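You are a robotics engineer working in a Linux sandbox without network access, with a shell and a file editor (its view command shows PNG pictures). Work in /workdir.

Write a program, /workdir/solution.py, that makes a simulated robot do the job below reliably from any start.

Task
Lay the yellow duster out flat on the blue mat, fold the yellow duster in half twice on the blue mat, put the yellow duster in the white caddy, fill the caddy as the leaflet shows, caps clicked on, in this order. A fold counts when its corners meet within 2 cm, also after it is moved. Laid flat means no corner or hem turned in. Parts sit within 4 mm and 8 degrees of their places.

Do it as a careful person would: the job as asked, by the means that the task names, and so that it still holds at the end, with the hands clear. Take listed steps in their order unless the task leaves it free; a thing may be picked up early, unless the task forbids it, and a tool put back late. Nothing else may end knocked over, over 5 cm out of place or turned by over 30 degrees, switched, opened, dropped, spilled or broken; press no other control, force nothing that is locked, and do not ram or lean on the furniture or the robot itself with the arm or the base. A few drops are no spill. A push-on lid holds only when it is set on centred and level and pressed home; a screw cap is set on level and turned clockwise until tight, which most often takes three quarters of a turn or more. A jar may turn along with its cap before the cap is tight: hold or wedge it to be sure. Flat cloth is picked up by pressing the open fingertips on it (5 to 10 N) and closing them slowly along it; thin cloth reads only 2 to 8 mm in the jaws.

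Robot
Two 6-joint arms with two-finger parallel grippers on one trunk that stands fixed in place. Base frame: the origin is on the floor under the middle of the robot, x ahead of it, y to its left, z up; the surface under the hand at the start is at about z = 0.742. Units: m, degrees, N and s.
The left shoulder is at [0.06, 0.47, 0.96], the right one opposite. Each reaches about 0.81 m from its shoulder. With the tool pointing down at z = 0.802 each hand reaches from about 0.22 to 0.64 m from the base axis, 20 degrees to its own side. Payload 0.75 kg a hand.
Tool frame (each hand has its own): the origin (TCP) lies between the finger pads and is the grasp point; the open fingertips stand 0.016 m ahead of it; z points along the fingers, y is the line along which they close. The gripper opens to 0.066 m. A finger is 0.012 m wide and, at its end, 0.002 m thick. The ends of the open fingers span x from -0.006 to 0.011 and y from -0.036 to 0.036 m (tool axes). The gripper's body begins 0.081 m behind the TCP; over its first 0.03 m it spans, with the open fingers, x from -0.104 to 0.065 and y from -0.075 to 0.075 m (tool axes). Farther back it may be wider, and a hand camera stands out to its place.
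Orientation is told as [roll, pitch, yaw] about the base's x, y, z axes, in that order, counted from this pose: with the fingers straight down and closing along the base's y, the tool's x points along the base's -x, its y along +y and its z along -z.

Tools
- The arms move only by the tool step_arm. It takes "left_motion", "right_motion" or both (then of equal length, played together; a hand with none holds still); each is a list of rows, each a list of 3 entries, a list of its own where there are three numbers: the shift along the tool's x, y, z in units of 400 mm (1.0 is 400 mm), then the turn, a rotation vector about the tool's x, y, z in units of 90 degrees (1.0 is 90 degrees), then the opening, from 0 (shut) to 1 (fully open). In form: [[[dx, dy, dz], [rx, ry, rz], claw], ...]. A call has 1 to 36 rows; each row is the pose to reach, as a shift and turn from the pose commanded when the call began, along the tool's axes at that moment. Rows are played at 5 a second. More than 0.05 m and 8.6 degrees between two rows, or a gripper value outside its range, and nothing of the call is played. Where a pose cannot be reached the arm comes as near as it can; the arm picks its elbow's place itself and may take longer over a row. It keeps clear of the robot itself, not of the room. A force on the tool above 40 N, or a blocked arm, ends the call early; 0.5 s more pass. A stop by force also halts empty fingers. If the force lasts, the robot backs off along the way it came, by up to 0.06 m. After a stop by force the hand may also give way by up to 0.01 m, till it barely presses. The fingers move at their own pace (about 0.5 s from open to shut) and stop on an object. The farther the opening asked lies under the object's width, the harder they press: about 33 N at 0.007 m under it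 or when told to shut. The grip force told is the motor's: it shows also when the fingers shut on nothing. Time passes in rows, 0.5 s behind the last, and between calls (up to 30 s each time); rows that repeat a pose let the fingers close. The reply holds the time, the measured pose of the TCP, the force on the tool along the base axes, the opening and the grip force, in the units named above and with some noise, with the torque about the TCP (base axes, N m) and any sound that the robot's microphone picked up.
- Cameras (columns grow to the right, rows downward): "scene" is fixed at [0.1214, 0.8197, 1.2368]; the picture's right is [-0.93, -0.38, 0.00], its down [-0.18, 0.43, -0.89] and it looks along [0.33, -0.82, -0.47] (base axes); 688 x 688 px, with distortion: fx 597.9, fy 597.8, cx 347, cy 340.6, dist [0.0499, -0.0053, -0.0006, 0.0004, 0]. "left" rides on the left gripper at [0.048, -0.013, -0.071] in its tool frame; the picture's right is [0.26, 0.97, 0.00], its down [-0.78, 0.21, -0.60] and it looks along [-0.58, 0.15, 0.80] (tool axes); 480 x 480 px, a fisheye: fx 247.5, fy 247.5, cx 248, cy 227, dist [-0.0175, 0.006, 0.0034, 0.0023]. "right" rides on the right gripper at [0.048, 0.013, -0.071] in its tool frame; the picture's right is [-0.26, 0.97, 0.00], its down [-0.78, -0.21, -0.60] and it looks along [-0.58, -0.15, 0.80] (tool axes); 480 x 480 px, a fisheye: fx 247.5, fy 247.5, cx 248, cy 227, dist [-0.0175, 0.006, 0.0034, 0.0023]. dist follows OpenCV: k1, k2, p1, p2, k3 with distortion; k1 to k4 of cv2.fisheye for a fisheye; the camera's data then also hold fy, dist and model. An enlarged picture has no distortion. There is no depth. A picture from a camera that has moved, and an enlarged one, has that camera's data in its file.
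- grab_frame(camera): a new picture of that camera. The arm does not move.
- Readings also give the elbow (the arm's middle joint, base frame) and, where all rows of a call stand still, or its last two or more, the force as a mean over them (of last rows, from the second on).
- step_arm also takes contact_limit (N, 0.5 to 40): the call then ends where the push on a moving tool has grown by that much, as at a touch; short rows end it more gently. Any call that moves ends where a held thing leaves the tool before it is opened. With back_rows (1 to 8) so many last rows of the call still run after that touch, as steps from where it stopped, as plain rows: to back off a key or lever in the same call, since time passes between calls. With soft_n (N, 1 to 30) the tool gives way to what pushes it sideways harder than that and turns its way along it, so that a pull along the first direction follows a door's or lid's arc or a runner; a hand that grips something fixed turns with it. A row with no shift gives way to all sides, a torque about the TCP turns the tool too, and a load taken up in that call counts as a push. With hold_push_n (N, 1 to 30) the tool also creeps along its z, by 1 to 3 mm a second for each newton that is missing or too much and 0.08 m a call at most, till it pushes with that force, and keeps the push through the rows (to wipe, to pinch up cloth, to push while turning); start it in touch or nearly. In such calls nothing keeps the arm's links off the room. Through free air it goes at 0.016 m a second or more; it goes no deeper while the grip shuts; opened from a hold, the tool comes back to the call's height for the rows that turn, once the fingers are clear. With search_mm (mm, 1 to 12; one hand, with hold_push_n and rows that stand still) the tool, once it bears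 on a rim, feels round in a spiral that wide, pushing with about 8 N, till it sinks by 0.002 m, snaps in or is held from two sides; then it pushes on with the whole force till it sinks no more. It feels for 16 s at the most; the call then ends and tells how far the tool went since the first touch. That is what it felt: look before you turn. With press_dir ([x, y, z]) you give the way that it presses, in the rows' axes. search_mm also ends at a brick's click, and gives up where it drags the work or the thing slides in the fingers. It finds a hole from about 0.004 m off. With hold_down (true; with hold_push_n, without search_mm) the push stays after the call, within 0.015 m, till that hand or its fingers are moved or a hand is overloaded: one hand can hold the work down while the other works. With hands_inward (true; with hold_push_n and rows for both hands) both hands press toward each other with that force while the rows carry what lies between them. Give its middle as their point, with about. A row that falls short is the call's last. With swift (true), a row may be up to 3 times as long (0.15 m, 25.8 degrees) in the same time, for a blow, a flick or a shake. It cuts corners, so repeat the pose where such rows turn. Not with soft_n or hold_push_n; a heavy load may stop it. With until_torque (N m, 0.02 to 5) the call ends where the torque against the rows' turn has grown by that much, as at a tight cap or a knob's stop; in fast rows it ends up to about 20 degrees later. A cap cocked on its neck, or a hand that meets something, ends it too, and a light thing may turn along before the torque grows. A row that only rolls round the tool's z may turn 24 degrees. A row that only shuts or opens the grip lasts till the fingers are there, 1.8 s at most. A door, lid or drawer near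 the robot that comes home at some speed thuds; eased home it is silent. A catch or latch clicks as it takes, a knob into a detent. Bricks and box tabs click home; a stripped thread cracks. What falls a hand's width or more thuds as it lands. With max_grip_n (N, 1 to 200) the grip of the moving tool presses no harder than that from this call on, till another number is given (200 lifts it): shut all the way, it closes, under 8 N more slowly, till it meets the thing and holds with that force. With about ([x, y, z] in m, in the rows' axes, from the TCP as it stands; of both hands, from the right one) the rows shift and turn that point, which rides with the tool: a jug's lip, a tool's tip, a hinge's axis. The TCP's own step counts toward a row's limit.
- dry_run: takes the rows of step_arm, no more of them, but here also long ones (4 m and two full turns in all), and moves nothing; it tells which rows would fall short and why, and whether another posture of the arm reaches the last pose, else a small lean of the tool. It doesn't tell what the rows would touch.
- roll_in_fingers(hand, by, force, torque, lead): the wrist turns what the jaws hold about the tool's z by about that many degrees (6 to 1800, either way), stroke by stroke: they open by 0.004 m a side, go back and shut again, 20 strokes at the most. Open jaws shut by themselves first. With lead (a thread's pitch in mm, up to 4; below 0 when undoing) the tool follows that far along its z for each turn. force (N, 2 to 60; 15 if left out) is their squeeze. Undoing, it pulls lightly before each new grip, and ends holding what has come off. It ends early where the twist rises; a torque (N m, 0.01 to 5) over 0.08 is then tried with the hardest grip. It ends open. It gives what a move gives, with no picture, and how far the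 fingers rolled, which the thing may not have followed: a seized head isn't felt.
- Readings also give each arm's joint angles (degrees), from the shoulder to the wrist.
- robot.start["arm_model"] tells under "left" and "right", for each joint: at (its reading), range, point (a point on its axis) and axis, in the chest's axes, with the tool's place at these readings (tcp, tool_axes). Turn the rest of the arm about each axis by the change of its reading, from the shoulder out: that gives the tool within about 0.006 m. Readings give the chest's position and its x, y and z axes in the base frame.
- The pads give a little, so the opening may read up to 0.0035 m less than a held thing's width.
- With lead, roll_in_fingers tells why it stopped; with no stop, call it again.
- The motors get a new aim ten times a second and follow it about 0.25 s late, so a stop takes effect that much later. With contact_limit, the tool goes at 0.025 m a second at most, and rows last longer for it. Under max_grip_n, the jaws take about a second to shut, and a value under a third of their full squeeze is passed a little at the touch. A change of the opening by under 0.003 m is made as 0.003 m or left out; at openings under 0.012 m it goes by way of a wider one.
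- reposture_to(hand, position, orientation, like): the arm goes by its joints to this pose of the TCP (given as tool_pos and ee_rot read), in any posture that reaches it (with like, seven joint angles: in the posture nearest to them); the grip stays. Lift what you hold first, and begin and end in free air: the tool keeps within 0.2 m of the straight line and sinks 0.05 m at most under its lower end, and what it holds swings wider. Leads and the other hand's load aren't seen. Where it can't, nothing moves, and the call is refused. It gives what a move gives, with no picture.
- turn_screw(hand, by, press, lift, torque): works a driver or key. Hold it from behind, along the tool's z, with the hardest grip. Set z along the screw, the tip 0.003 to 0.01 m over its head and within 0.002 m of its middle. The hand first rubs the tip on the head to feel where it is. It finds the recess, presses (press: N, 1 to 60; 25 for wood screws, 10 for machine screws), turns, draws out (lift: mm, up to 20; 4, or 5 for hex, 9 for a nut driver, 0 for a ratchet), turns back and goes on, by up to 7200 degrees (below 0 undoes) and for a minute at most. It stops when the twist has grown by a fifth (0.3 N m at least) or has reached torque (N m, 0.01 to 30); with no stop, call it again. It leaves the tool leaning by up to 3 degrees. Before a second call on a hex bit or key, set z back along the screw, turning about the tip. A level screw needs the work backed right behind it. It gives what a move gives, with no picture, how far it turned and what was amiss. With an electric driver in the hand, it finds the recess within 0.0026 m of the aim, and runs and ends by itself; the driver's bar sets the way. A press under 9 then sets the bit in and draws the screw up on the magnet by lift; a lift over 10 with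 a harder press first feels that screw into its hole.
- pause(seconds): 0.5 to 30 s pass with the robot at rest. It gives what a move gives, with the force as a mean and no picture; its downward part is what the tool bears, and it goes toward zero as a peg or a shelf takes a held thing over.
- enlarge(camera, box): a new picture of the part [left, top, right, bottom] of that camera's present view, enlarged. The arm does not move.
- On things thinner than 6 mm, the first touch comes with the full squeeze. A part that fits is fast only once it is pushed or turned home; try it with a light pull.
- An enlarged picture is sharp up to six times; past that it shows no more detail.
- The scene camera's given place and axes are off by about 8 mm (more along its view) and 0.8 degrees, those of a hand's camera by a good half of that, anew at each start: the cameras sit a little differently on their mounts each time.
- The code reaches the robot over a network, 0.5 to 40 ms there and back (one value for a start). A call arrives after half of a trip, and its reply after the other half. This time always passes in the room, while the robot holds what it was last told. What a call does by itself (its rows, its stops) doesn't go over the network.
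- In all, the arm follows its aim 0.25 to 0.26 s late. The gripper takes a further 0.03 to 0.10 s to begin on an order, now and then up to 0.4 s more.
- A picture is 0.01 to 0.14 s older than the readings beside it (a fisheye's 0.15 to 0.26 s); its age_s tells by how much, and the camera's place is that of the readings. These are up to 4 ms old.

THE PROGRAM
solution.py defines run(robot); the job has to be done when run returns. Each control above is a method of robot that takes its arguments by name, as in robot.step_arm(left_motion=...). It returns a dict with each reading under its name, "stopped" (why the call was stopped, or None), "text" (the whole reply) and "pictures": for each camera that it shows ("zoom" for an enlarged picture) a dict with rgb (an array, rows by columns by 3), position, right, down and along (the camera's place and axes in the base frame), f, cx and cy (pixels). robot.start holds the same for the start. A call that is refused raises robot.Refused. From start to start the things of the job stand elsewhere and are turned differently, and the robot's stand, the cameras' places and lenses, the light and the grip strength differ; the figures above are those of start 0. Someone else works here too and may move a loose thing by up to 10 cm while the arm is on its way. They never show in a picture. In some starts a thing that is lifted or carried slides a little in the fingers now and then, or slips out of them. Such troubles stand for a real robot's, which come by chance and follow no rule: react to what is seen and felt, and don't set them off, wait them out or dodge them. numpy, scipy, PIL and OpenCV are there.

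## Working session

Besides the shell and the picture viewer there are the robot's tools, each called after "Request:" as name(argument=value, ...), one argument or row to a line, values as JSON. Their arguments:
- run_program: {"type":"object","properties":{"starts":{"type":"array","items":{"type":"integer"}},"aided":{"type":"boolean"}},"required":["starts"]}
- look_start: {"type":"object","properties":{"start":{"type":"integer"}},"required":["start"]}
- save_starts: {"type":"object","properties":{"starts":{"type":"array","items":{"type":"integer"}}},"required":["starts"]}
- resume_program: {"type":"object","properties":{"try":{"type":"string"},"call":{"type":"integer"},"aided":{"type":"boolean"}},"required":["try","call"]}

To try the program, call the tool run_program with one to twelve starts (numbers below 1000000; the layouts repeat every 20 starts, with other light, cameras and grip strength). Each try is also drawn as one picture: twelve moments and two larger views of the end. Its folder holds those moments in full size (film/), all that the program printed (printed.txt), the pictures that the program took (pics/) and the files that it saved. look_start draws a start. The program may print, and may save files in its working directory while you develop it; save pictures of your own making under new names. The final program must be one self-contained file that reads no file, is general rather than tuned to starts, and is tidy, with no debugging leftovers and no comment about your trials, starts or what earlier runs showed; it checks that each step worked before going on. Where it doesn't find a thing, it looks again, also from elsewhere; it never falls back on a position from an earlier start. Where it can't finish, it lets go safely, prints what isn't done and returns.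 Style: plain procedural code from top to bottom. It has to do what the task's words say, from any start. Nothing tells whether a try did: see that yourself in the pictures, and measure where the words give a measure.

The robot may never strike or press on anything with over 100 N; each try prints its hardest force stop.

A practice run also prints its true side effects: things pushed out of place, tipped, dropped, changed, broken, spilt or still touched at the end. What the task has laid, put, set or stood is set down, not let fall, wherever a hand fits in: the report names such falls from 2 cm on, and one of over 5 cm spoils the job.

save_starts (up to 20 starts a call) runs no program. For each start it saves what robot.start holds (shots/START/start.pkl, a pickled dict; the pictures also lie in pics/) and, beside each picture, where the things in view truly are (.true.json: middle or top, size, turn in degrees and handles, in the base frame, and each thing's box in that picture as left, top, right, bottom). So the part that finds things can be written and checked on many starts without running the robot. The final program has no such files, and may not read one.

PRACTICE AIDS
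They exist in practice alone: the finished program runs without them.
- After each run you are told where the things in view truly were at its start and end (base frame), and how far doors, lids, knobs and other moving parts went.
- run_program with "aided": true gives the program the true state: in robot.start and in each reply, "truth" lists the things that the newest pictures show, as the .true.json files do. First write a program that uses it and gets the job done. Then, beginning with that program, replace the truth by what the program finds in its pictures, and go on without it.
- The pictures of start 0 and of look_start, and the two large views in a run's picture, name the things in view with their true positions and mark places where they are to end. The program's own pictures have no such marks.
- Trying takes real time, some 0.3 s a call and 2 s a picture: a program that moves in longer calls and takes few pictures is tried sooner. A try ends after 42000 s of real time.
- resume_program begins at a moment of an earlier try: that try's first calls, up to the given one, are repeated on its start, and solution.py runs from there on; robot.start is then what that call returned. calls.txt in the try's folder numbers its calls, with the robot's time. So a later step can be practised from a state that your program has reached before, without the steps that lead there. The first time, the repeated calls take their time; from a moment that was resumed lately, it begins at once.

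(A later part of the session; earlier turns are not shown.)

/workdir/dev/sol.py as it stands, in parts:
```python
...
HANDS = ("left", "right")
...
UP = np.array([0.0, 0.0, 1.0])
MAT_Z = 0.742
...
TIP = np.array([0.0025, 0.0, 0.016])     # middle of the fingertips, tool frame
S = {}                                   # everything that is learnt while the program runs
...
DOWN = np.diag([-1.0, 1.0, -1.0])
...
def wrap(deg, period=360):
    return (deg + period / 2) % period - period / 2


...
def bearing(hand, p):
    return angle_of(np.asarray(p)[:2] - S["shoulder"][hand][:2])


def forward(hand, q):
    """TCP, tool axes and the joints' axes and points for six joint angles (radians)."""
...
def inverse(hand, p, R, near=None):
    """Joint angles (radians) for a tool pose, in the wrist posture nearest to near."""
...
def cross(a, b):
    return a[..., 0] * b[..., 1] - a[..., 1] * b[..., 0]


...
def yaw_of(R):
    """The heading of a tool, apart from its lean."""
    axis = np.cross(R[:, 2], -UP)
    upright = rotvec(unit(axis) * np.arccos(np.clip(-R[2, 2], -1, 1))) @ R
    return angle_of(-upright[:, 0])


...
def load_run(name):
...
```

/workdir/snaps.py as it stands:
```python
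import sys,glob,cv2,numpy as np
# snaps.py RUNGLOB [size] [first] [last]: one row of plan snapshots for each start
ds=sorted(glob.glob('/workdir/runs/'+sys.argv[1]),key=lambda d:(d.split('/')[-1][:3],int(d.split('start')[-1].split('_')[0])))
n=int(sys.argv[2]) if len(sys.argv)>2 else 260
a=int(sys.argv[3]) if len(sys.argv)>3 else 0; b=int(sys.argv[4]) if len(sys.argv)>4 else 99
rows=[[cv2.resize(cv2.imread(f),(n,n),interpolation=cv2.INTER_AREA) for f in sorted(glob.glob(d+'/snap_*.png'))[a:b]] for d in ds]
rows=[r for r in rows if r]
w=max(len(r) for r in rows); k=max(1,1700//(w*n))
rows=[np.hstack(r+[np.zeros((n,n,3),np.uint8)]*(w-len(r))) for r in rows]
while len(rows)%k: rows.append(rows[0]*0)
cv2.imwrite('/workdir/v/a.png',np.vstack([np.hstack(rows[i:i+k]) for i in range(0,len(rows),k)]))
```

```bash
cd /workdir; python3 snaps.py '009_*' 240 0 7; python3 -c "
import cv2; im=cv2.imread('v/a.png'); print(im.shape); h=im.shape[0]//2; cv2.imwrite('v/a1.png',im[:h]); cv2.imwrite('v/a2.png',im[h:])"; for s in 0 911; do cut -c1-170 runs/009_start$s/dbg.txt; done
```

```text
(2880, 1680, 3)
[24 18s] CHECKPOINT cal 24
[24 18s] {'grip': None, 'turn': 0, 'short': 0.0, 'drop': 0.03, 'mid': 0.05, 'second': 'scoop', 'put': 'stack', 'aside': 0.17} False
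[32 31s] pinched 2.1 ('l', 9.2, 0.0034)
[33 32s] lifted ('l', 0.0034, 33.0)
[42 49s] CHECKPOINT s0 42
[42 49s] area 0.445 0.4 [218.0, 295.0, 158.0, 234.0, 85.0, 409.0]
[45 60s] pinched 5.7 ('l', 5.4, 0.0049) ('r', 8.5, 0.0013)
[46 60s] STOP stopped in row 3 (right hand): the held thing left the tool; the commanded pose is now the measured one
[46 62s] lifted ('l', 0.0021, 33.0) ('r', 0.0003, 0.0)
[52 68s] CHECKPOINT s1 52
[52 68s] area 0.443 0.4 [218.0, 282.0, 165.0, 234.0, 75.0, 403.0]
[56 75s] pinched 1.1 ('l', 5.1, 0.0026) ('r', 7.9, 0.0026)
[57 76s] lifted ('l', 0.0026, 33.4) ('r', 0.0026, 33.2)
[61 86s] laid (0.0026, array([ 4.8,  9.8, -0.5])) (0.0026, array([  7. , -11.3,  -1.6]))
[67 92s] CHECKPOINT s2 67
[67 92s] area 0.505 0.41 [265.0, 306.0, 207.0, 241.0, 49.0, 388.0]
[71 99s] pinched 1.3 ('l', 5.5, 0.0023) ('r', 7.2, 0.0026)
[72 100s] lifted ('l', 0.0023, 32.7) ('r', 0.0026, 33.0)
[75 105s] STOP stopped in row 8 (left hand): the force on the tool changed by as much as was asked; the commanded pose now lies on the row's line, as far along as the too
[75 107s] taut 0.22246106420320516 (0.0023, [-2.2, 2.4, -3.4]) (0.0026, [-2.4, -2.4, -3.1])
[78 112s] laid (0.0023, array([-1.4,  1.6, -3.2])) (0.0026, array([-1.2, -0.7, -2.7]))
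[84 118s] CHECKPOINT s3 84
[84 118s] area 0.515 0.44 [200.0, 233.0, 249.0, 145.0, 262.0, 310.0]
[88 124s] pinched 1.1 ('l', 8.4, 0.0021) ('r', 9.2, 0.0018)
[89 125s] lifted ('l', 0.0018, 33.1) ('r', 0.0018, 33.0)
[89 125s] lean 30 0.025
[92 130s] STOP stopped in row 13 (left hand): the force on the tool changed by as much as was asked; the commanded pose now lies on the row's line, as far along as the to
[92 133s] taut 0.2557596928450618 (0.0018, [-2.9, 1.2, -2.6]) (0.0016, [-1.6, -2.2, -3.4])
[95 138s] laid (0.0018, array([ 0.3,  1.6, -1.3])) (0.0016, array([ 0.1, -0.8,  0.2]))
[101 143s] CHECKPOINT s4 101
[101 143s] area 1.054 0.95 [277.0, 314.0, 314.0, 309.0, 437.0, 420.0]
[104 153s] pinched 5.7 ('l', 11.7, 0.0039) ('r', 12.2, 0.0034)
[105 153s] STOP stopped in row 3 (right hand): the held thing left the tool; the commanded pose is now the measured one
[105 155s] lifted ('l', 0.0026, 6.3) ('r', 0.0, 25.6)
[111 160s] CHECKPOINT s5 111
[111 160s] area 1.042 0.95 [314.0, 301.0, 304.0, 316.0, 440.0, 433.0]
[111 160s] wall 1136
[24 19s] CHECKPOINT cal 24
[24 19s] {'grip': None, 'turn': 0, 'short': 0.0, 'drop': 0.03, 'mid': 0.04, 'second': 'hairpin', 'put': 'stack', 'aside': 0.17} True
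[33 31s] pinched 1.1 ('l', 7.1, 0.0025)
[34 32s] lifted ('l', 0.0025, 27.4)
[43 50s] CHECKPOINT s0 43
[43 50s] area 0.409 0.37 [277.0, 297.0, 80.0, 138.0, 64.0, 366.0]
[47 58s] pinched 1.9 ('l', 5.1, 0.0022) ('r', 10.1, 0.0)
[48 59s] lifted ('l', 0.0022, 26.8) ('r', 0.0, 21.1)
[54 64s] CHECKPOINT s1 54
[54 64s] area 0.403 0.36 [275.0, 294.0, 81.0, 139.0, 64.0, 364.0]
[57 77s] pinched 5.8 ('l', 3.1, 0.0032) ('r', 7.2, 0.0047)
[58 78s] lifted ('l', 0.0022, 26.7) ('r', 0.0022, 26.8)
[61 83s] STOP stopped in row 7 (right hand): the force on the tool changed by as much as was asked; the commanded pose now lies on the row's line, as far along as the too
[61 85s] taut 0.27076140599170534 (0.0025, [-2.4, 1.2, -2.8]) (0.0022, [-2.0, -1.0, -4.4])
[64 90s] laid (0.0025, array([2., 2., 1.])) (0.0022, array([ 2.6, -4.9, -2.7]))
[70 97s] CHECKPOINT s2 70
[70 97s] area 0.982 0.88 [310.0, 298.0, 210.0, 318.0, 376.0, 421.0]
[73 108s] pinched 5.8 ('l', 5.9, 0.0032) ('r', 8.0, 0.004)
[74 108s] STOP stopped in row 3 (right hand): the held thing left the tool; the commanded pose is now the measured one
[74 109s] lifted ('l', 0.0025, 3.1) ('r', 0.0, 21.1)
[80 114s] CHECKPOINT s3 80
[80 114s] area 0.96 0.86 [304.0, 299.0, 212.0, 313.0, 377.0, 416.0]
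[84 125s] pinched 5.8 ('l', 5.2, 0.0029) ('r', 17.0, 0.0068)
[85 127s] lifted ('l', 0.0029, 4.6) ('r', 0.0018, 27.7)
[87 134s] laid (0.0029, array([0.7, 0.8, 2.3])) (0.0018, array([ 2. ,  0.2, -0.2]))
[93 140s] CHECKPOINT s4 93
[93 140s] area 1.064 0.97 [304.0, 312.0, 314.0, 302.0, 437.0, 434.0]
[97 154s] pinched 5.8 ('l', 12.4, 0.0047) ('r', 10.9, 0.005)
[98 156s] lifted ('l', 0.0022, 27.0) ('r', 0.0022, 26.6)
[99 160s] hang open 0.12 top 0.93 [[0.255, 0.006, 0.776], [0.261, 0.018, 0.777], [0.563, 0.001, 0.789], [0.565, -0.008, 0.776]]
[100 162s] laid (0.0022, array([-0.1, -1.6,  0.3])) (0.0022, array([ 3.9, -0.5,  6.5]))
[106 169s] FOLD1 [10.0, 307.0, 4.0, 303.0, 306.0, 304.0]
[106 169s] CHECKPOINT f1 106
[110 182s] pinched 5.7 ('r', 14.2, 0.0043)
[111 183s] lifted ('r', 0.0022, 26.9)
[112 186s] folded (0.0022, array([3.1, 1.2, 0.3]))
[113 186s] held open 0.29 top 0.792 [[0.369, -0.033, 0.744], [0.472, -0.084, 0.758], [0.551, -0.032, 0.744], [0.559, -0.033, 0.743]]
[119 192s] FOLD2 [119.0, 95.0, 7.0, 189.0, 182.0, 100.0]
[119 192s] CHECKPOINT f2 119
[120 195s] put stack 22
[124 206s] pinched 5.7 ('r', 11.1, 0.005)
[125 207s] lifted ('r', 0.004, 4.5)
[126 211s] over open 0.13 top 1.012 [[0.314, -0.385, 0.77], [0.296, -0.416, 0.97], [0.357, -0.389, 0.977], [0.314, -0.334, 0.746]]
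[132 219s] CADDY [146.0, 86.0, 135.0, 109.0, 229.0, 59.0]
[132 219s] wall 1614
```

View /workdir/v/a1.png

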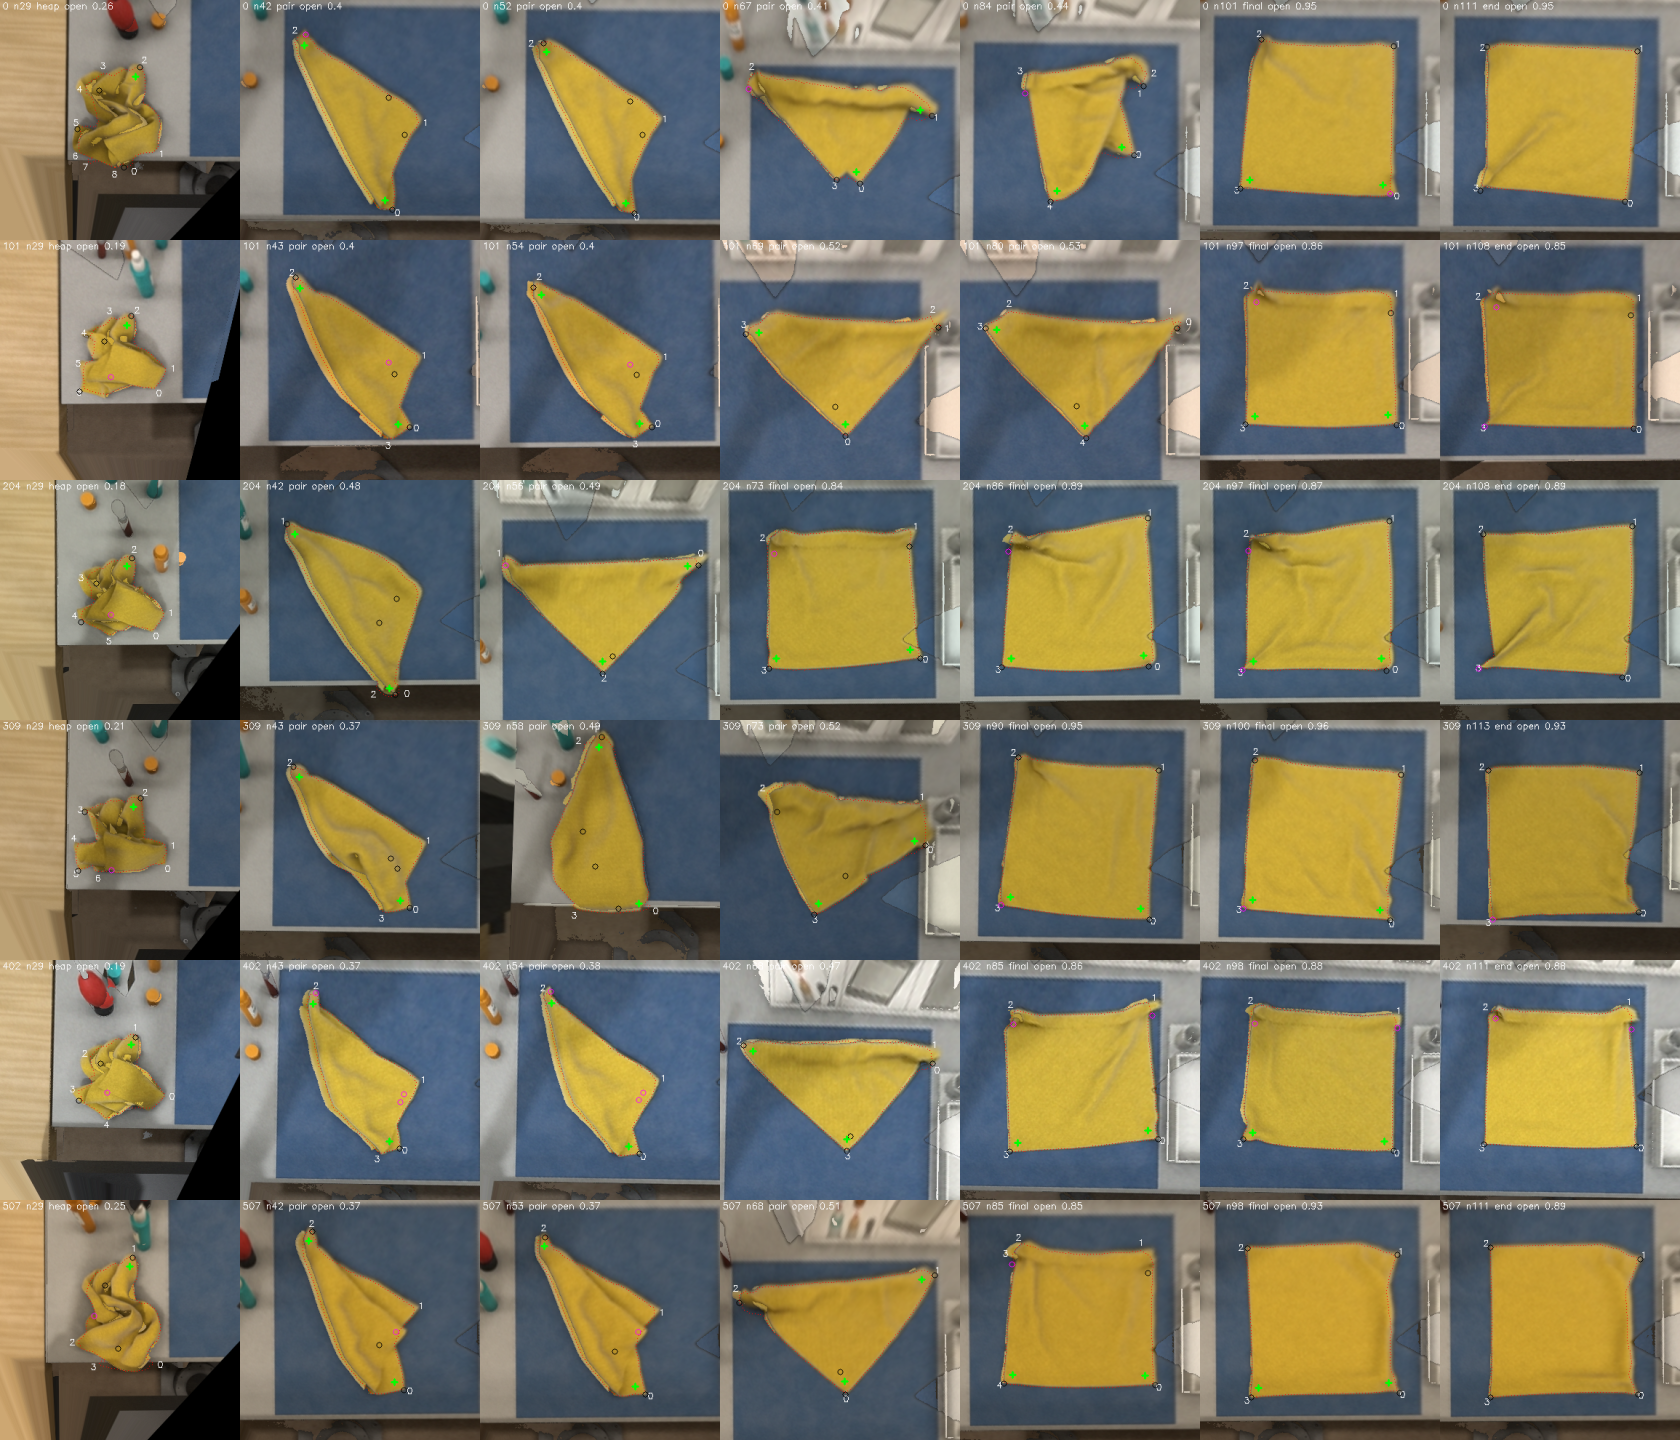

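View /workdir/v/a2.png

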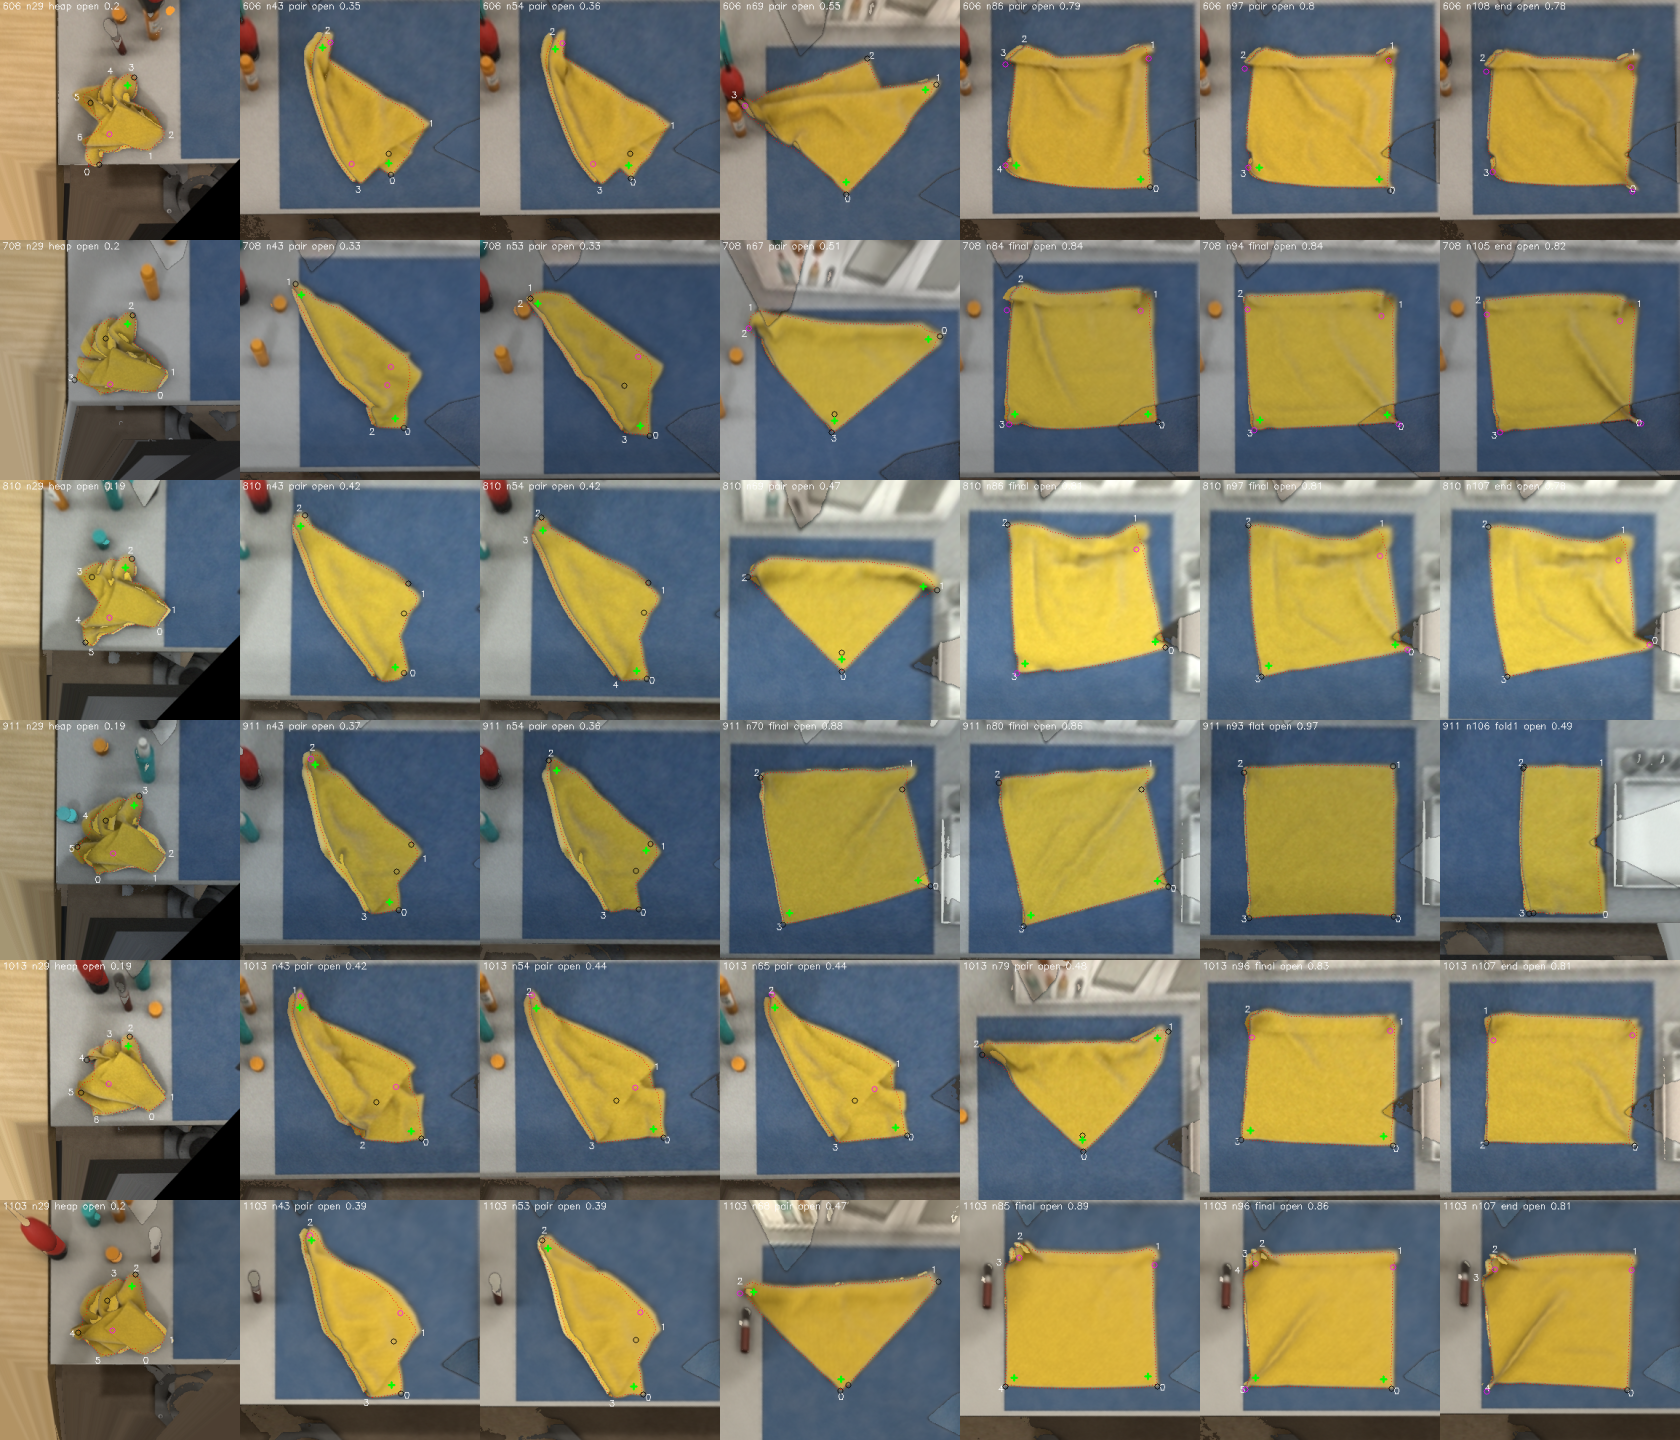

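```bash
cd /workdir; cat > dev/an8.py <<'EOF'
import sys,glob; sys.path.insert(0,'/workdir/dev')
from sol import *
for d in sorted(glob.glob('/workdir/runs/'+sys.argv[1]),key=lambda d:int(d.split('start')[-1])):
    log,vs=load_run(d.split('/')[-1]); print(d.split('/')[-1])
    for i,e in enumerate(log):
        if e['call']!='step_arm': continue
        for h in HANDS:
            m=e['kw'].get(h+'_motion')
            if m and len(m)<=2 and m[-1][2]==0 and log[i-1]['call']=='step_arm' and log[i-1][h+'_grip_width']>0.02:
                pre,pr,nx=log[i-2],log[i-1],log[i+1]
                p,R,op=e['aim'][h]; tip=p+R@TIP; tilt=np.degrees(np.arccos(-R[2,2]))
                def true(e):
                    Rr=Rotation.from_euler('xyz',e[h+'_ee_rot'],degrees=True).as_matrix()@DOWN
                    q=inverse(h,np.array(e[h+'_tool_pos']),Rr); pp,RR=forward(h,q+S['offset'][h])[:2]; return pp+RR@TIP,RR
                (a,Ra),(b,Rb)=true(pr),true(e)
                print('  n%3d %s xy %.2f %5.2f tilt %2.0f tw %4.0f op %2.0f | F %4.1f->%4.1f z %4.1f->%4.1f roll %4.1f dxy %4.1f %4.1f| t %.1f w %.1f g %4.1f -> w %.1f g %4.1f %s'%(e['n'],h[0],tip[0],tip[1],tilt,wrap(yaw_of(R)-bearing(h,p)),pr[h+'_grip_width']*1000,
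                  pr[h+'_force'][2]-pre[h+'_force'][2],e[h+'_force'][2]-pre[h+'_force'][2],(a[2]-MAT_Z)*1000,(b[2]-MAT_Z)*1000,np.degrees(Ra[2,1]),*((a-tip)@np.c_[np.cross(R[:,1],UP),R[:,1]]*1000),e['t']-pr['t'],e[h+'_grip_width']*1000,e[h+'_grip_force'],nx[h+'_grip_width']*1000,nx[h+'_grip_force'],'FAIL' if nx[h+'_grip_width']<0.0007 else ''))
EOF
python3 dev/an8.py '009_*' > v/p.txt; grep -c FAIL v/p.txt; wc -l v/p.txt; head -84 v/p.txt
```

```text
27
146 v/p.txt
009_start0
  n 32 l xy 0.42  0.34 tilt 15 tw   -6 op 40 | F  9.2-> 7.2 z -1.3->-0.4 roll -0.2 dxy -0.3  1.0| t 2.1 w 3.4 g 32.6 -> w 3.4 g 33.0 
  n 45 l xy 0.60  0.18 tilt 15 tw   48 op 41 | F  5.4-> 8.7 z -0.6-> 2.9 roll -0.2 dxy  0.7 -1.9| t 5.7 w 4.9 g 33.3 -> w 2.1 g 33.0 
  n 45 r xy 0.28  0.01 tilt  0 tw  -24 op 39 | F  8.5-> 6.3 z -2.7->-2.5 roll  0.0 dxy -1.0  0.2| t 5.7 w 1.3 g  2.7 -> w 0.3 g  0.0 FAIL
  n 56 l xy 0.60  0.18 tilt 18 tw  -61 op 40 | F  5.1-> 5.9 z -0.8->-1.2 roll  0.6 dxy  0.5  3.1| t 1.1 w 2.6 g 32.6 -> w 2.6 g 33.4 
  n 56 r xy 0.28  0.01 tilt  0 tw  -57 op 40 | F  7.9-> 5.6 z -2.6->-2.0 roll  0.0 dxy  1.9  1.7| t 1.1 w 2.6 g 33.5 -> w 2.6 g 33.2 
  n 71 l xy 0.46  0.00 tilt 28 tw   63 op 40 | F  5.5-> 3.1 z  1.9-> 2.1 roll -0.2 dxy  1.7 -1.9| t 1.3 w 2.3 g 33.3 -> w 2.3 g 32.7 
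  n 71 r xy 0.59 -0.13 tilt 18 tw   31 op 41 | F  7.2-> 7.5 z -1.1->-1.2 roll -0.5 dxy  3.3  0.3| t 1.3 w 2.6 g 33.3 -> w 2.6 g 33.0 
  n 88 l xy 0.38  0.05 tilt 15 tw   27 op 40 | F  8.4-> 5.9 z -0.5->-0.3 roll -0.1 dxy -0.9 -1.4| t 1.1 w 2.1 g 33.1 -> w 1.8 g 33.1 
  n 88 r xy 0.47 -0.09 tilt 15 tw   21 op 41 | F  9.2-> 7.6 z -0.3->-0.1 roll -0.1 dxy  3.9 -0.2| t 1.1 w 1.8 g 32.3 -> w 1.8 g 33.0 
  n104 l xy 0.34  0.15 tilt  0 tw   -1 op 39 | F 11.7->10.2 z -0.8->-0.9 roll -0.1 dxy -0.6  0.3| t 5.7 w 3.9 g 10.6 -> w 2.6 g  6.3 
  n104 r xy 0.33 -0.13 tilt  0 tw   -8 op 39 | F 12.2-> 9.7 z -1.7->-1.7 roll -0.0 dxy  1.0  1.5| t 5.7 w 3.4 g  3.2 -> w 0.0 g 25.6 FAIL
009_start101
  n 33 l xy 0.50  0.44 tilt 15 tw  -31 op 38 | F 11.2->13.6 z -1.9->-2.1 roll -0.3 dxy -0.8 -1.4| t 5.7 w 2.4 g  7.2 -> w 2.4 g  7.4 
  n 47 l xy 0.66  0.26 tilt 18 tw    5 op 41 | F  6.2-> 5.7 z  1.2-> 1.3 roll  0.2 dxy  4.7  0.4| t 5.7 w 2.4 g 32.9 -> w 2.4 g 33.1 
  n 47 r xy 0.38  0.06 tilt 10 tw   17 op 38 | F  7.0-> 4.4 z -2.6->-2.0 roll -0.3 dxy  3.5  0.0| t 5.7 w 0.0 g 11.1 -> w 0.0 g 11.0 FAIL
  n 58 l xy 0.65  0.26 tilt 13 tw   -4 op 41 | F  8.5-> 6.3 z  0.9-> 1.2 roll  0.1 dxy  4.9  0.2| t 1.2 w 2.1 g 33.1 -> w 2.1 g 33.2 
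  n 58 r xy 0.38  0.06 tilt 13 tw  -16 op 40 | F  7.7-> 2.2 z -2.4->-1.9 roll  0.1 dxy  1.7  1.2| t 1.2 w 2.1 g 33.2 -> w 2.1 g 33.0 
  n 73 l xy 0.67  0.24 tilt 43 tw  -52 op 40 | F  6.2-> 3.3 z  3.7-> 3.4 roll  0.7 dxy  1.5  3.3| t 5.8 w 1.4 g  1.2 -> w 0.0 g 25.6 FAIL
  n 73 r xy 0.48  0.06 tilt 35 tw  -31 op 41 | F  8.8-> 8.0 z  0.6-> 1.3 roll  0.3 dxy  3.9  1.2| t 5.8 w 1.8 g 31.0 -> w 1.8 g 30.8 
  n 84 l xy 0.68  0.25 tilt 30 tw  -37 op 42 | F  9.7->10.1 z  2.1-> 1.9 roll  0.1 dxy  3.0  1.8| t 1.7 w 2.1 g 32.7 -> w 2.1 g 33.1 
  n 84 r xy 0.48  0.06 tilt 35 tw  -31 op 41 | F  5.4-> 4.4 z  0.6-> 1.1 roll  0.2 dxy  2.5  2.1| t 1.7 w 2.4 g 33.3 -> w 2.1 g 32.6 
  n101 l xy 0.42  0.21 tilt  0 tw  -10 op 38 | F  9.2-> 6.5 z -0.1->-0.1 roll  0.3 dxy  1.5  0.3| t 5.7 w 2.4 g 11.9 -> w 2.4 g 11.6 
  n101 r xy 0.43 -0.07 tilt  0 tw   -1 op 40 | F  8.2-> 7.0 z -2.3->-2.1 roll  0.1 dxy -0.2 -0.7| t 5.7 w 0.0 g 25.6 -> w 0.0 g 26.2 FAIL
009_start204
  n 32 l xy 0.45  0.33 tilt 15 tw  -19 op 38 | F  3.0-> 4.2 z -2.1->-2.2 roll -0.1 dxy  0.6  1.7| t 1.8 w 6.2 g 17.6 -> w 2.8 g  9.9 
  n 45 l xy 0.60  0.17 tilt 13 tw  -31 op 40 | F  6.4-> 5.0 z -0.7->-1.0 roll  0.2 dxy  0.4  2.0| t 1.1 w 9.0 g 23.4 -> w 8.7 g 23.2 
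  n 45 r xy 0.28 -0.03 tilt  0 tw -128 op 41 | F  9.2-> 4.3 z -1.8->-3.5 roll  0.0 dxy  0.9  0.3| t 1.1 w 2.2 g 22.2 -> w 2.2 g 23.0 
  n 60 l xy 0.44  0.02 tilt  5 tw   52 op 39 | F  6.0-> 5.2 z -1.5->-1.5 roll -0.6 dxy  1.1 -3.7| t 5.8 w 2.8 g  8.1 -> w 2.8 g  7.7 
  n 60 r xy 0.64 -0.16 tilt 28 tw   33 op 40 | F 11.9-> 9.0 z -0.5->-0.5 roll -0.7 dxy  2.8 -2.3| t 5.8 w 1.9 g 22.8 -> w 1.9 g 23.1 
  n 77 l xy 0.38  0.13 tilt  0 tw    3 op 41 | F 10.6-> 8.3 z -1.6->-1.5 roll -0.3 dxy  0.5  0.7| t 5.7 w 4.7 g  4.7 -> w 3.7 g  2.6 
  n 77 r xy 0.40 -0.15 tilt  0 tw    5 op 39 | F  9.5-> 8.7 z -1.5->-1.6 roll -0.1 dxy  0.0 -1.5| t 5.7 w 4.7 g  4.6 -> w 2.2 g 22.8 
  n 90 l xy 0.37  0.15 tilt  0 tw   -0 op 39 | F 13.4-> 9.4 z -1.2->-1.4 roll -0.0 dxy -1.9  1.0| t 5.8 w 3.4 g  7.1 -> w 2.5 g  5.9 
  n 90 r xy 0.38 -0.13 tilt  0 tw   -0 op 39 | F  8.0-> 6.4 z -1.9->-1.5 roll -0.2 dxy  2.2 -0.9| t 5.8 w 3.7 g  3.0 -> w 0.0 g 18.2 FAIL
  n101 l xy 0.37  0.14 tilt  0 tw    1 op 39 | F 15.2->13.6 z -1.6->-1.6 roll -0.0 dxy  0.0  0.6| t 5.8 w 3.4 g  4.2 -> w 2.8 g  2.8 
  n101 r xy 0.38 -0.12 tilt  0 tw   -2 op 39 | F  9.8->10.4 z -1.6->-1.6 roll  0.1 dxy  1.1 -0.6| t 5.8 w 0.0 g 18.3 -> w 0.0 g 17.8 FAIL
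009_start309
  n 33 l xy 0.46  0.33 tilt 15 tw   -5 op 38 | F  9.0-> 7.1 z -0.6->-0.8 roll  0.1 dxy  4.2  0.3| t 5.8 w 2.5 g 11.3 -> w 2.5 g 11.5 
  n 47 l xy 0.61  0.16 tilt 13 tw    5 op 40 | F 10.3->10.5 z -0.7->-0.3 roll -0.2 dxy  1.8 -1.7| t 5.7 w 2.3 g 32.3 -> w 2.1 g 32.9 
  n 47 r xy 0.35 -0.05 tilt  0 tw    3 op 40 | F  5.8-> 6.0 z -2.7->-2.7 roll -0.1 dxy -0.3  1.3| t 5.7 w 1.4 g  2.1 -> w 0.7 g  0.2 
  n 62 l xy 0.62  0.21 tilt 30 tw   35 op 39 | F  5.1-> 5.6 z  1.4-> 1.4 roll -0.6 dxy  2.4 -1.8| t 5.7 w 2.3 g 13.9 -> w 2.3 g 12.6 
  n 62 r xy 0.29  0.13 tilt 23 tw  -33 op 41 | F  3.6-> 4.3 z -3.1->-3.0 roll  0.0 dxy  2.2  1.3| t 5.7 w 2.1 g 31.7 -> w 2.1 g 31.2 
  n 77 l xy 0.42 -0.00 tilt  5 tw   39 op 40 | F  5.4-> 4.3 z -0.7->-1.0 roll -0.6 dxy  3.2 -3.9| t 5.8 w 3.0 g  9.8 -> w 2.5 g  8.5 
  n 77 r xy 0.55 -0.20 tilt  0 tw   60 op 41 | F  5.5-> 3.9 z -3.1->-3.1 roll  0.0 dxy -2.2  0.0| t 5.8 w 2.3 g 32.8 -> w 2.3 g 32.5 
  n 93 l xy 0.38  0.15 tilt  0 tw   -5 op 39 | F 10.1-> 9.6 z -0.8->-0.6 roll -0.0 dxy  0.3  0.5| t 5.8 w 3.7 g  4.5 -> w 0.0 g 26.0 FAIL
  n 93 r xy 0.35 -0.12 tilt  0 tw   -9 op 39 | F  9.9-> 6.5 z -2.2->-2.3 roll -0.1 dxy -2.0  0.1| t 5.8 w 3.0 g  4.8 -> w 2.8 g  3.7 
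  n104 l xy 0.37  0.15 tilt  0 tw   -4 op 40 | F 20.0->16.0 z -1.0->-0.7 roll -0.1 dxy -1.9 -0.8| t 5.7 w 4.6 g  8.2 -> w 3.0 g  4.2 
  n104 r xy 0.35 -0.12 tilt  0 tw  -10 op 39 | F  8.9-> 6.9 z -2.5->-2.2 roll -0.1 dxy -1.3  0.2| t 5.7 w 3.0 g  4.5 -> w 3.0 g  3.9 
009_start402
  n 33 l xy 0.42  0.41 tilt 15 tw   -3 op 40 | F 11.0-> 9.2 z -1.9->-1.7 roll -0.0 dxy -0.8 -0.1| t 1.1 w 2.2 g 26.4 -> w 2.2 g 25.9 
  n 47 l xy 0.61  0.24 tilt  5 tw  -30 op 41 | F  4.2-> 5.0 z -2.5->-2.5 roll -0.0 dxy  3.8 -0.6| t 5.7 w 0.0 g 16.4 -> w 0.0 g 16.1 FAIL
  n 47 r xy 0.33  0.08 tilt 10 tw   -8 op 40 | F 11.8-> 8.2 z  0.6-> 0.7 roll -0.1 dxy  2.7 -0.8| t 5.7 w 3.5 g  4.7 -> w 3.2 g  3.9 
  n 57 l xy 0.61  0.24 tilt 15 tw   23 op 41 | F  2.7-> 2.8 z -3.3->-3.1 roll -0.3 dxy  1.6 -0.9| t 1.3 w 2.2 g 26.0 -> w 2.2 g 26.0 
  n 57 r xy 0.31  0.08 tilt 10 tw  -42 op 40 | F  7.6-> 7.4 z  1.1-> 1.7 roll  0.1 dxy  1.2  1.4| t 1.3 w 2.4 g 25.5 -> w 2.4 g 26.2 
  n 72 l xy 0.63  0.25 tilt 18 tw   62 op 40 | F  5.2-> 8.0 z -4.2->-4.5 roll -0.1 dxy  2.1 -2.8| t 5.7 w 3.8 g  2.6 -> w 1.6 g 26.1 
  n 72 r xy 0.45  0.06 tilt 28 tw  -37 op 40 | F  2.5-> 3.8 z  2.8-> 2.4 roll  0.9 dxy  4.3  5.9| t 5.7 w 2.4 g 26.0 -> w 2.2 g 26.1 
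  n 89 l xy 0.34  0.18 tilt  0 tw    3 op 39 | F  6.6-> 4.5 z -2.9->-2.6 roll -0.1 dxy  1.9 -0.3| t 5.7 w 2.7 g  5.4 -> w 2.7 g  5.8 
  n 89 r xy 0.36 -0.09 tilt  0 tw   13 op 39 | F 12.6->10.6 z -0.6->-0.3 roll  0.0 dxy -0.1  0.0| t 5.7 w 3.0 g  8.7 -> w 2.7 g  7.6 
  n102 l xy 0.36  0.20 tilt  0 tw   -7 op 38 | F  5.1-> 2.4 z -3.4->-3.0 roll -0.1 dxy  1.3 -0.4| t 5.7 w 2.7 g  4.4 -> w 2.7 g  5.3 
  n102 r xy 0.34 -0.07 tilt  0 tw  -12 op 38 | F  9.3-> 7.9 z -0.3->-0.2 roll  0.0 dxy  0.6  1.5| t 5.7 w 3.8 g  5.1 -> w 1.9 g 26.2 
009_start507
  n 32 l xy 0.44  0.31 tilt 15 tw   10 op 39 | F  5.0-> 2.3 z -3.6->-3.6 roll  0.1 dxy -1.1  1.5| t 2.1 w 1.2 g 32.9 -> w 1.2 g 33.2 
  n 46 l xy 0.61  0.16 tilt 15 tw   -9 op 41 | F  4.9-> 1.8 z -0.2->-0.0 roll -0.1 dxy  3.4 -0.2| t 2.1 w 1.9 g 32.9 -> w 1.9 g 32.3 
  n 46 r xy 0.32 -0.02 tilt  0 tw   -2 op 39 | F 10.7->10.6 z -2.2->-2.2 roll -0.2 dxy -0.2  0.9| t 2.1 w 0.0 g 19.1 -> w 0.0 g 19.5 FAIL
  n 57 l xy 0.61  0.17 tilt 13 tw  -10 op 41 | F 11.7->12.3 z -0.7->-0.5 roll  0.2 dxy  0.7  1.6| t 1.9 w 2.4 g 32.5 -> w 2.4 g 32.7 
  n 57 r xy 0.31 -0.02 tilt  0 tw  -35 op 41 | F  8.6-> 4.8 z -2.7->-2.4 roll -0.1 dxy  0.7  1.5| t 1.9 w 2.2 g 33.2 -> w 2.2 g 32.8 
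  n 72 l xy 0.44 -0.01 tilt 13 tw   53 op 39 | F  9.3-> 5.4 z -0.1->-0.2 roll  0.3 dxy  0.0  0.1| t 2.2 w 2.2 g 32.7 -> w 2.2 g 33.0 
  n 72 r xy 0.65 -0.17 tilt 40 tw   48 op 40 | F  9.2-> 7.5 z  2.9-> 2.6 roll -0.4 dxy  2.5 -2.9| t 2.2 w 2.2 g 33.0 -> w 2.2 g 33.1 
  n 89 l xy 0.35  0.14 tilt  0 tw    1 op 39 | F 15.4->13.7 z -1.4->-1.3 roll -0.1 dxy -0.2  0.2| t 2.3 w 1.7 g 32.5 -> w 1.7 g 32.5 
  n 89 r xy 0.35 -0.14 tilt  0 tw   -3 op 39 | F 12.5-> 8.8 z -1.7->-1.6 roll  0.2 dxy  0.1 -2.1| t 2.3 w 2.2 g 33.3 -> w 2.2 g 32.3 
  n102 l xy 0.31  0.14 tilt  0 tw   10 op 39 | F 10.6->10.5 z -1.0->-1.1 roll -0.1 dxy -1.1  0.5| t 2.1 w 1.7 g 32.9 -> w 1.7 g 33.2 
  n102 r xy 0.32 -0.13 tilt  0 tw   -6 op 41 | F 11.0-> 7.1 z -1.9->-1.7 roll  0.2 dxy  0.7 -0.5| t 2.1 w 2.2 g 32.8 -> w 2.2 g 33.6 
009_start606
  n 33 l xy 0.45  0.29 tilt  0 tw   14 op 40 | F  5.8-> 4.4 z -2.1->-2.2 roll -0.1 dxy  2.2 -0.1| t 2.3 w 2.7 g 33.0 -> w 2.7 g 33.4 
  n 47 l xy 0.63  0.09 tilt 32 tw  -11 op 41 | F  9.4-> 5.7 z -1.5->-1.5 roll -0.1 dxy  2.7 -0.2| t 2.1 w 10.0 g 21.7 -> w 10.0 g 21.5 
  n 47 r xy 0.39 -0.05 tilt  0 tw  -40 op 40 | F  5.7-> 8.0 z -0.4->-0.8 roll  0.5 dxy -0.4  3.8| t 2.1 w 0.0 g 16.1 -> w 0.0 g 16.1 FAIL
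  n 58 l xy 0.63  0.10 tilt 30 tw   15 op 41 | F  3.7-> 4.8 z -1.6->-1.9 roll -0.2 dxy  2.0 -2.1| t 2.3 w 1.4 g 32.6 -> w 1.4 g 33.2 
  n 58 r xy 0.39 -0.05 tilt  0 tw  -38 op 39 | F  9.5-> 6.3 z -0.2->-0.2 roll  0.4 dxy -0.1  2.8| t 2.3 w 2.2 g 32.8 -> w 1.9 g 33.4 
  n 73 l xy 0.45  0.01 tilt 10 tw   52 op 38 | F  5.1-> 2.5 z -2.6->-1.9 roll -0.2 dxy  0.2 -1.2| t 2.3 w 2.4 g 33.2 -> w 2.4 g 32.9 
  n 73 r xy 0.64 -0.15 tilt 28 tw   29 op 41 | F  8.3-> 8.8 z  1.5-> 1.3 roll -0.5 dxy  5.0 -2.3| t 2.3 w 2.7 g 32.8 -> w 2.7 g 33.2 
  n 90 l xy 0.40  0.13 tilt  0 tw  -31 op 38 | F  8.4-> 5.1 z -1.2->-0.5 roll -0.2 dxy -0.1  0.4| t 5.7 w 0.0 g 10.0 -> w 0.0 g 10.1 FAIL
  n 90 r xy 0.37 -0.13 tilt  0 tw    7 op 39 | F 11.1->10.7 z -0.9->-0.9 roll -0.1 dxy -0.2  0.1| t 5.7 w 1.9 g 33.1 -> w 1.9 g 32.8 
  n101 l xy 0.39  0.12 tilt  0 tw  -22 op 39 | F  7.5-> 6.2 z -1.1->-1.2 roll  0.1 dxy -0.6  1.7| t 5.7 w 0.0 g  4.0 -> w 0.0 g  4.1 FAIL
  n101 r xy 0.37 -0.13 tilt  0 tw   -0 op 39 | F 10.8-> 8.9 z -1.0->-0.8 roll  0.2 dxy  2.0  0.6| t 5.7 w 2.4 g 31.6 -> w 2.4 g 30.9 
```

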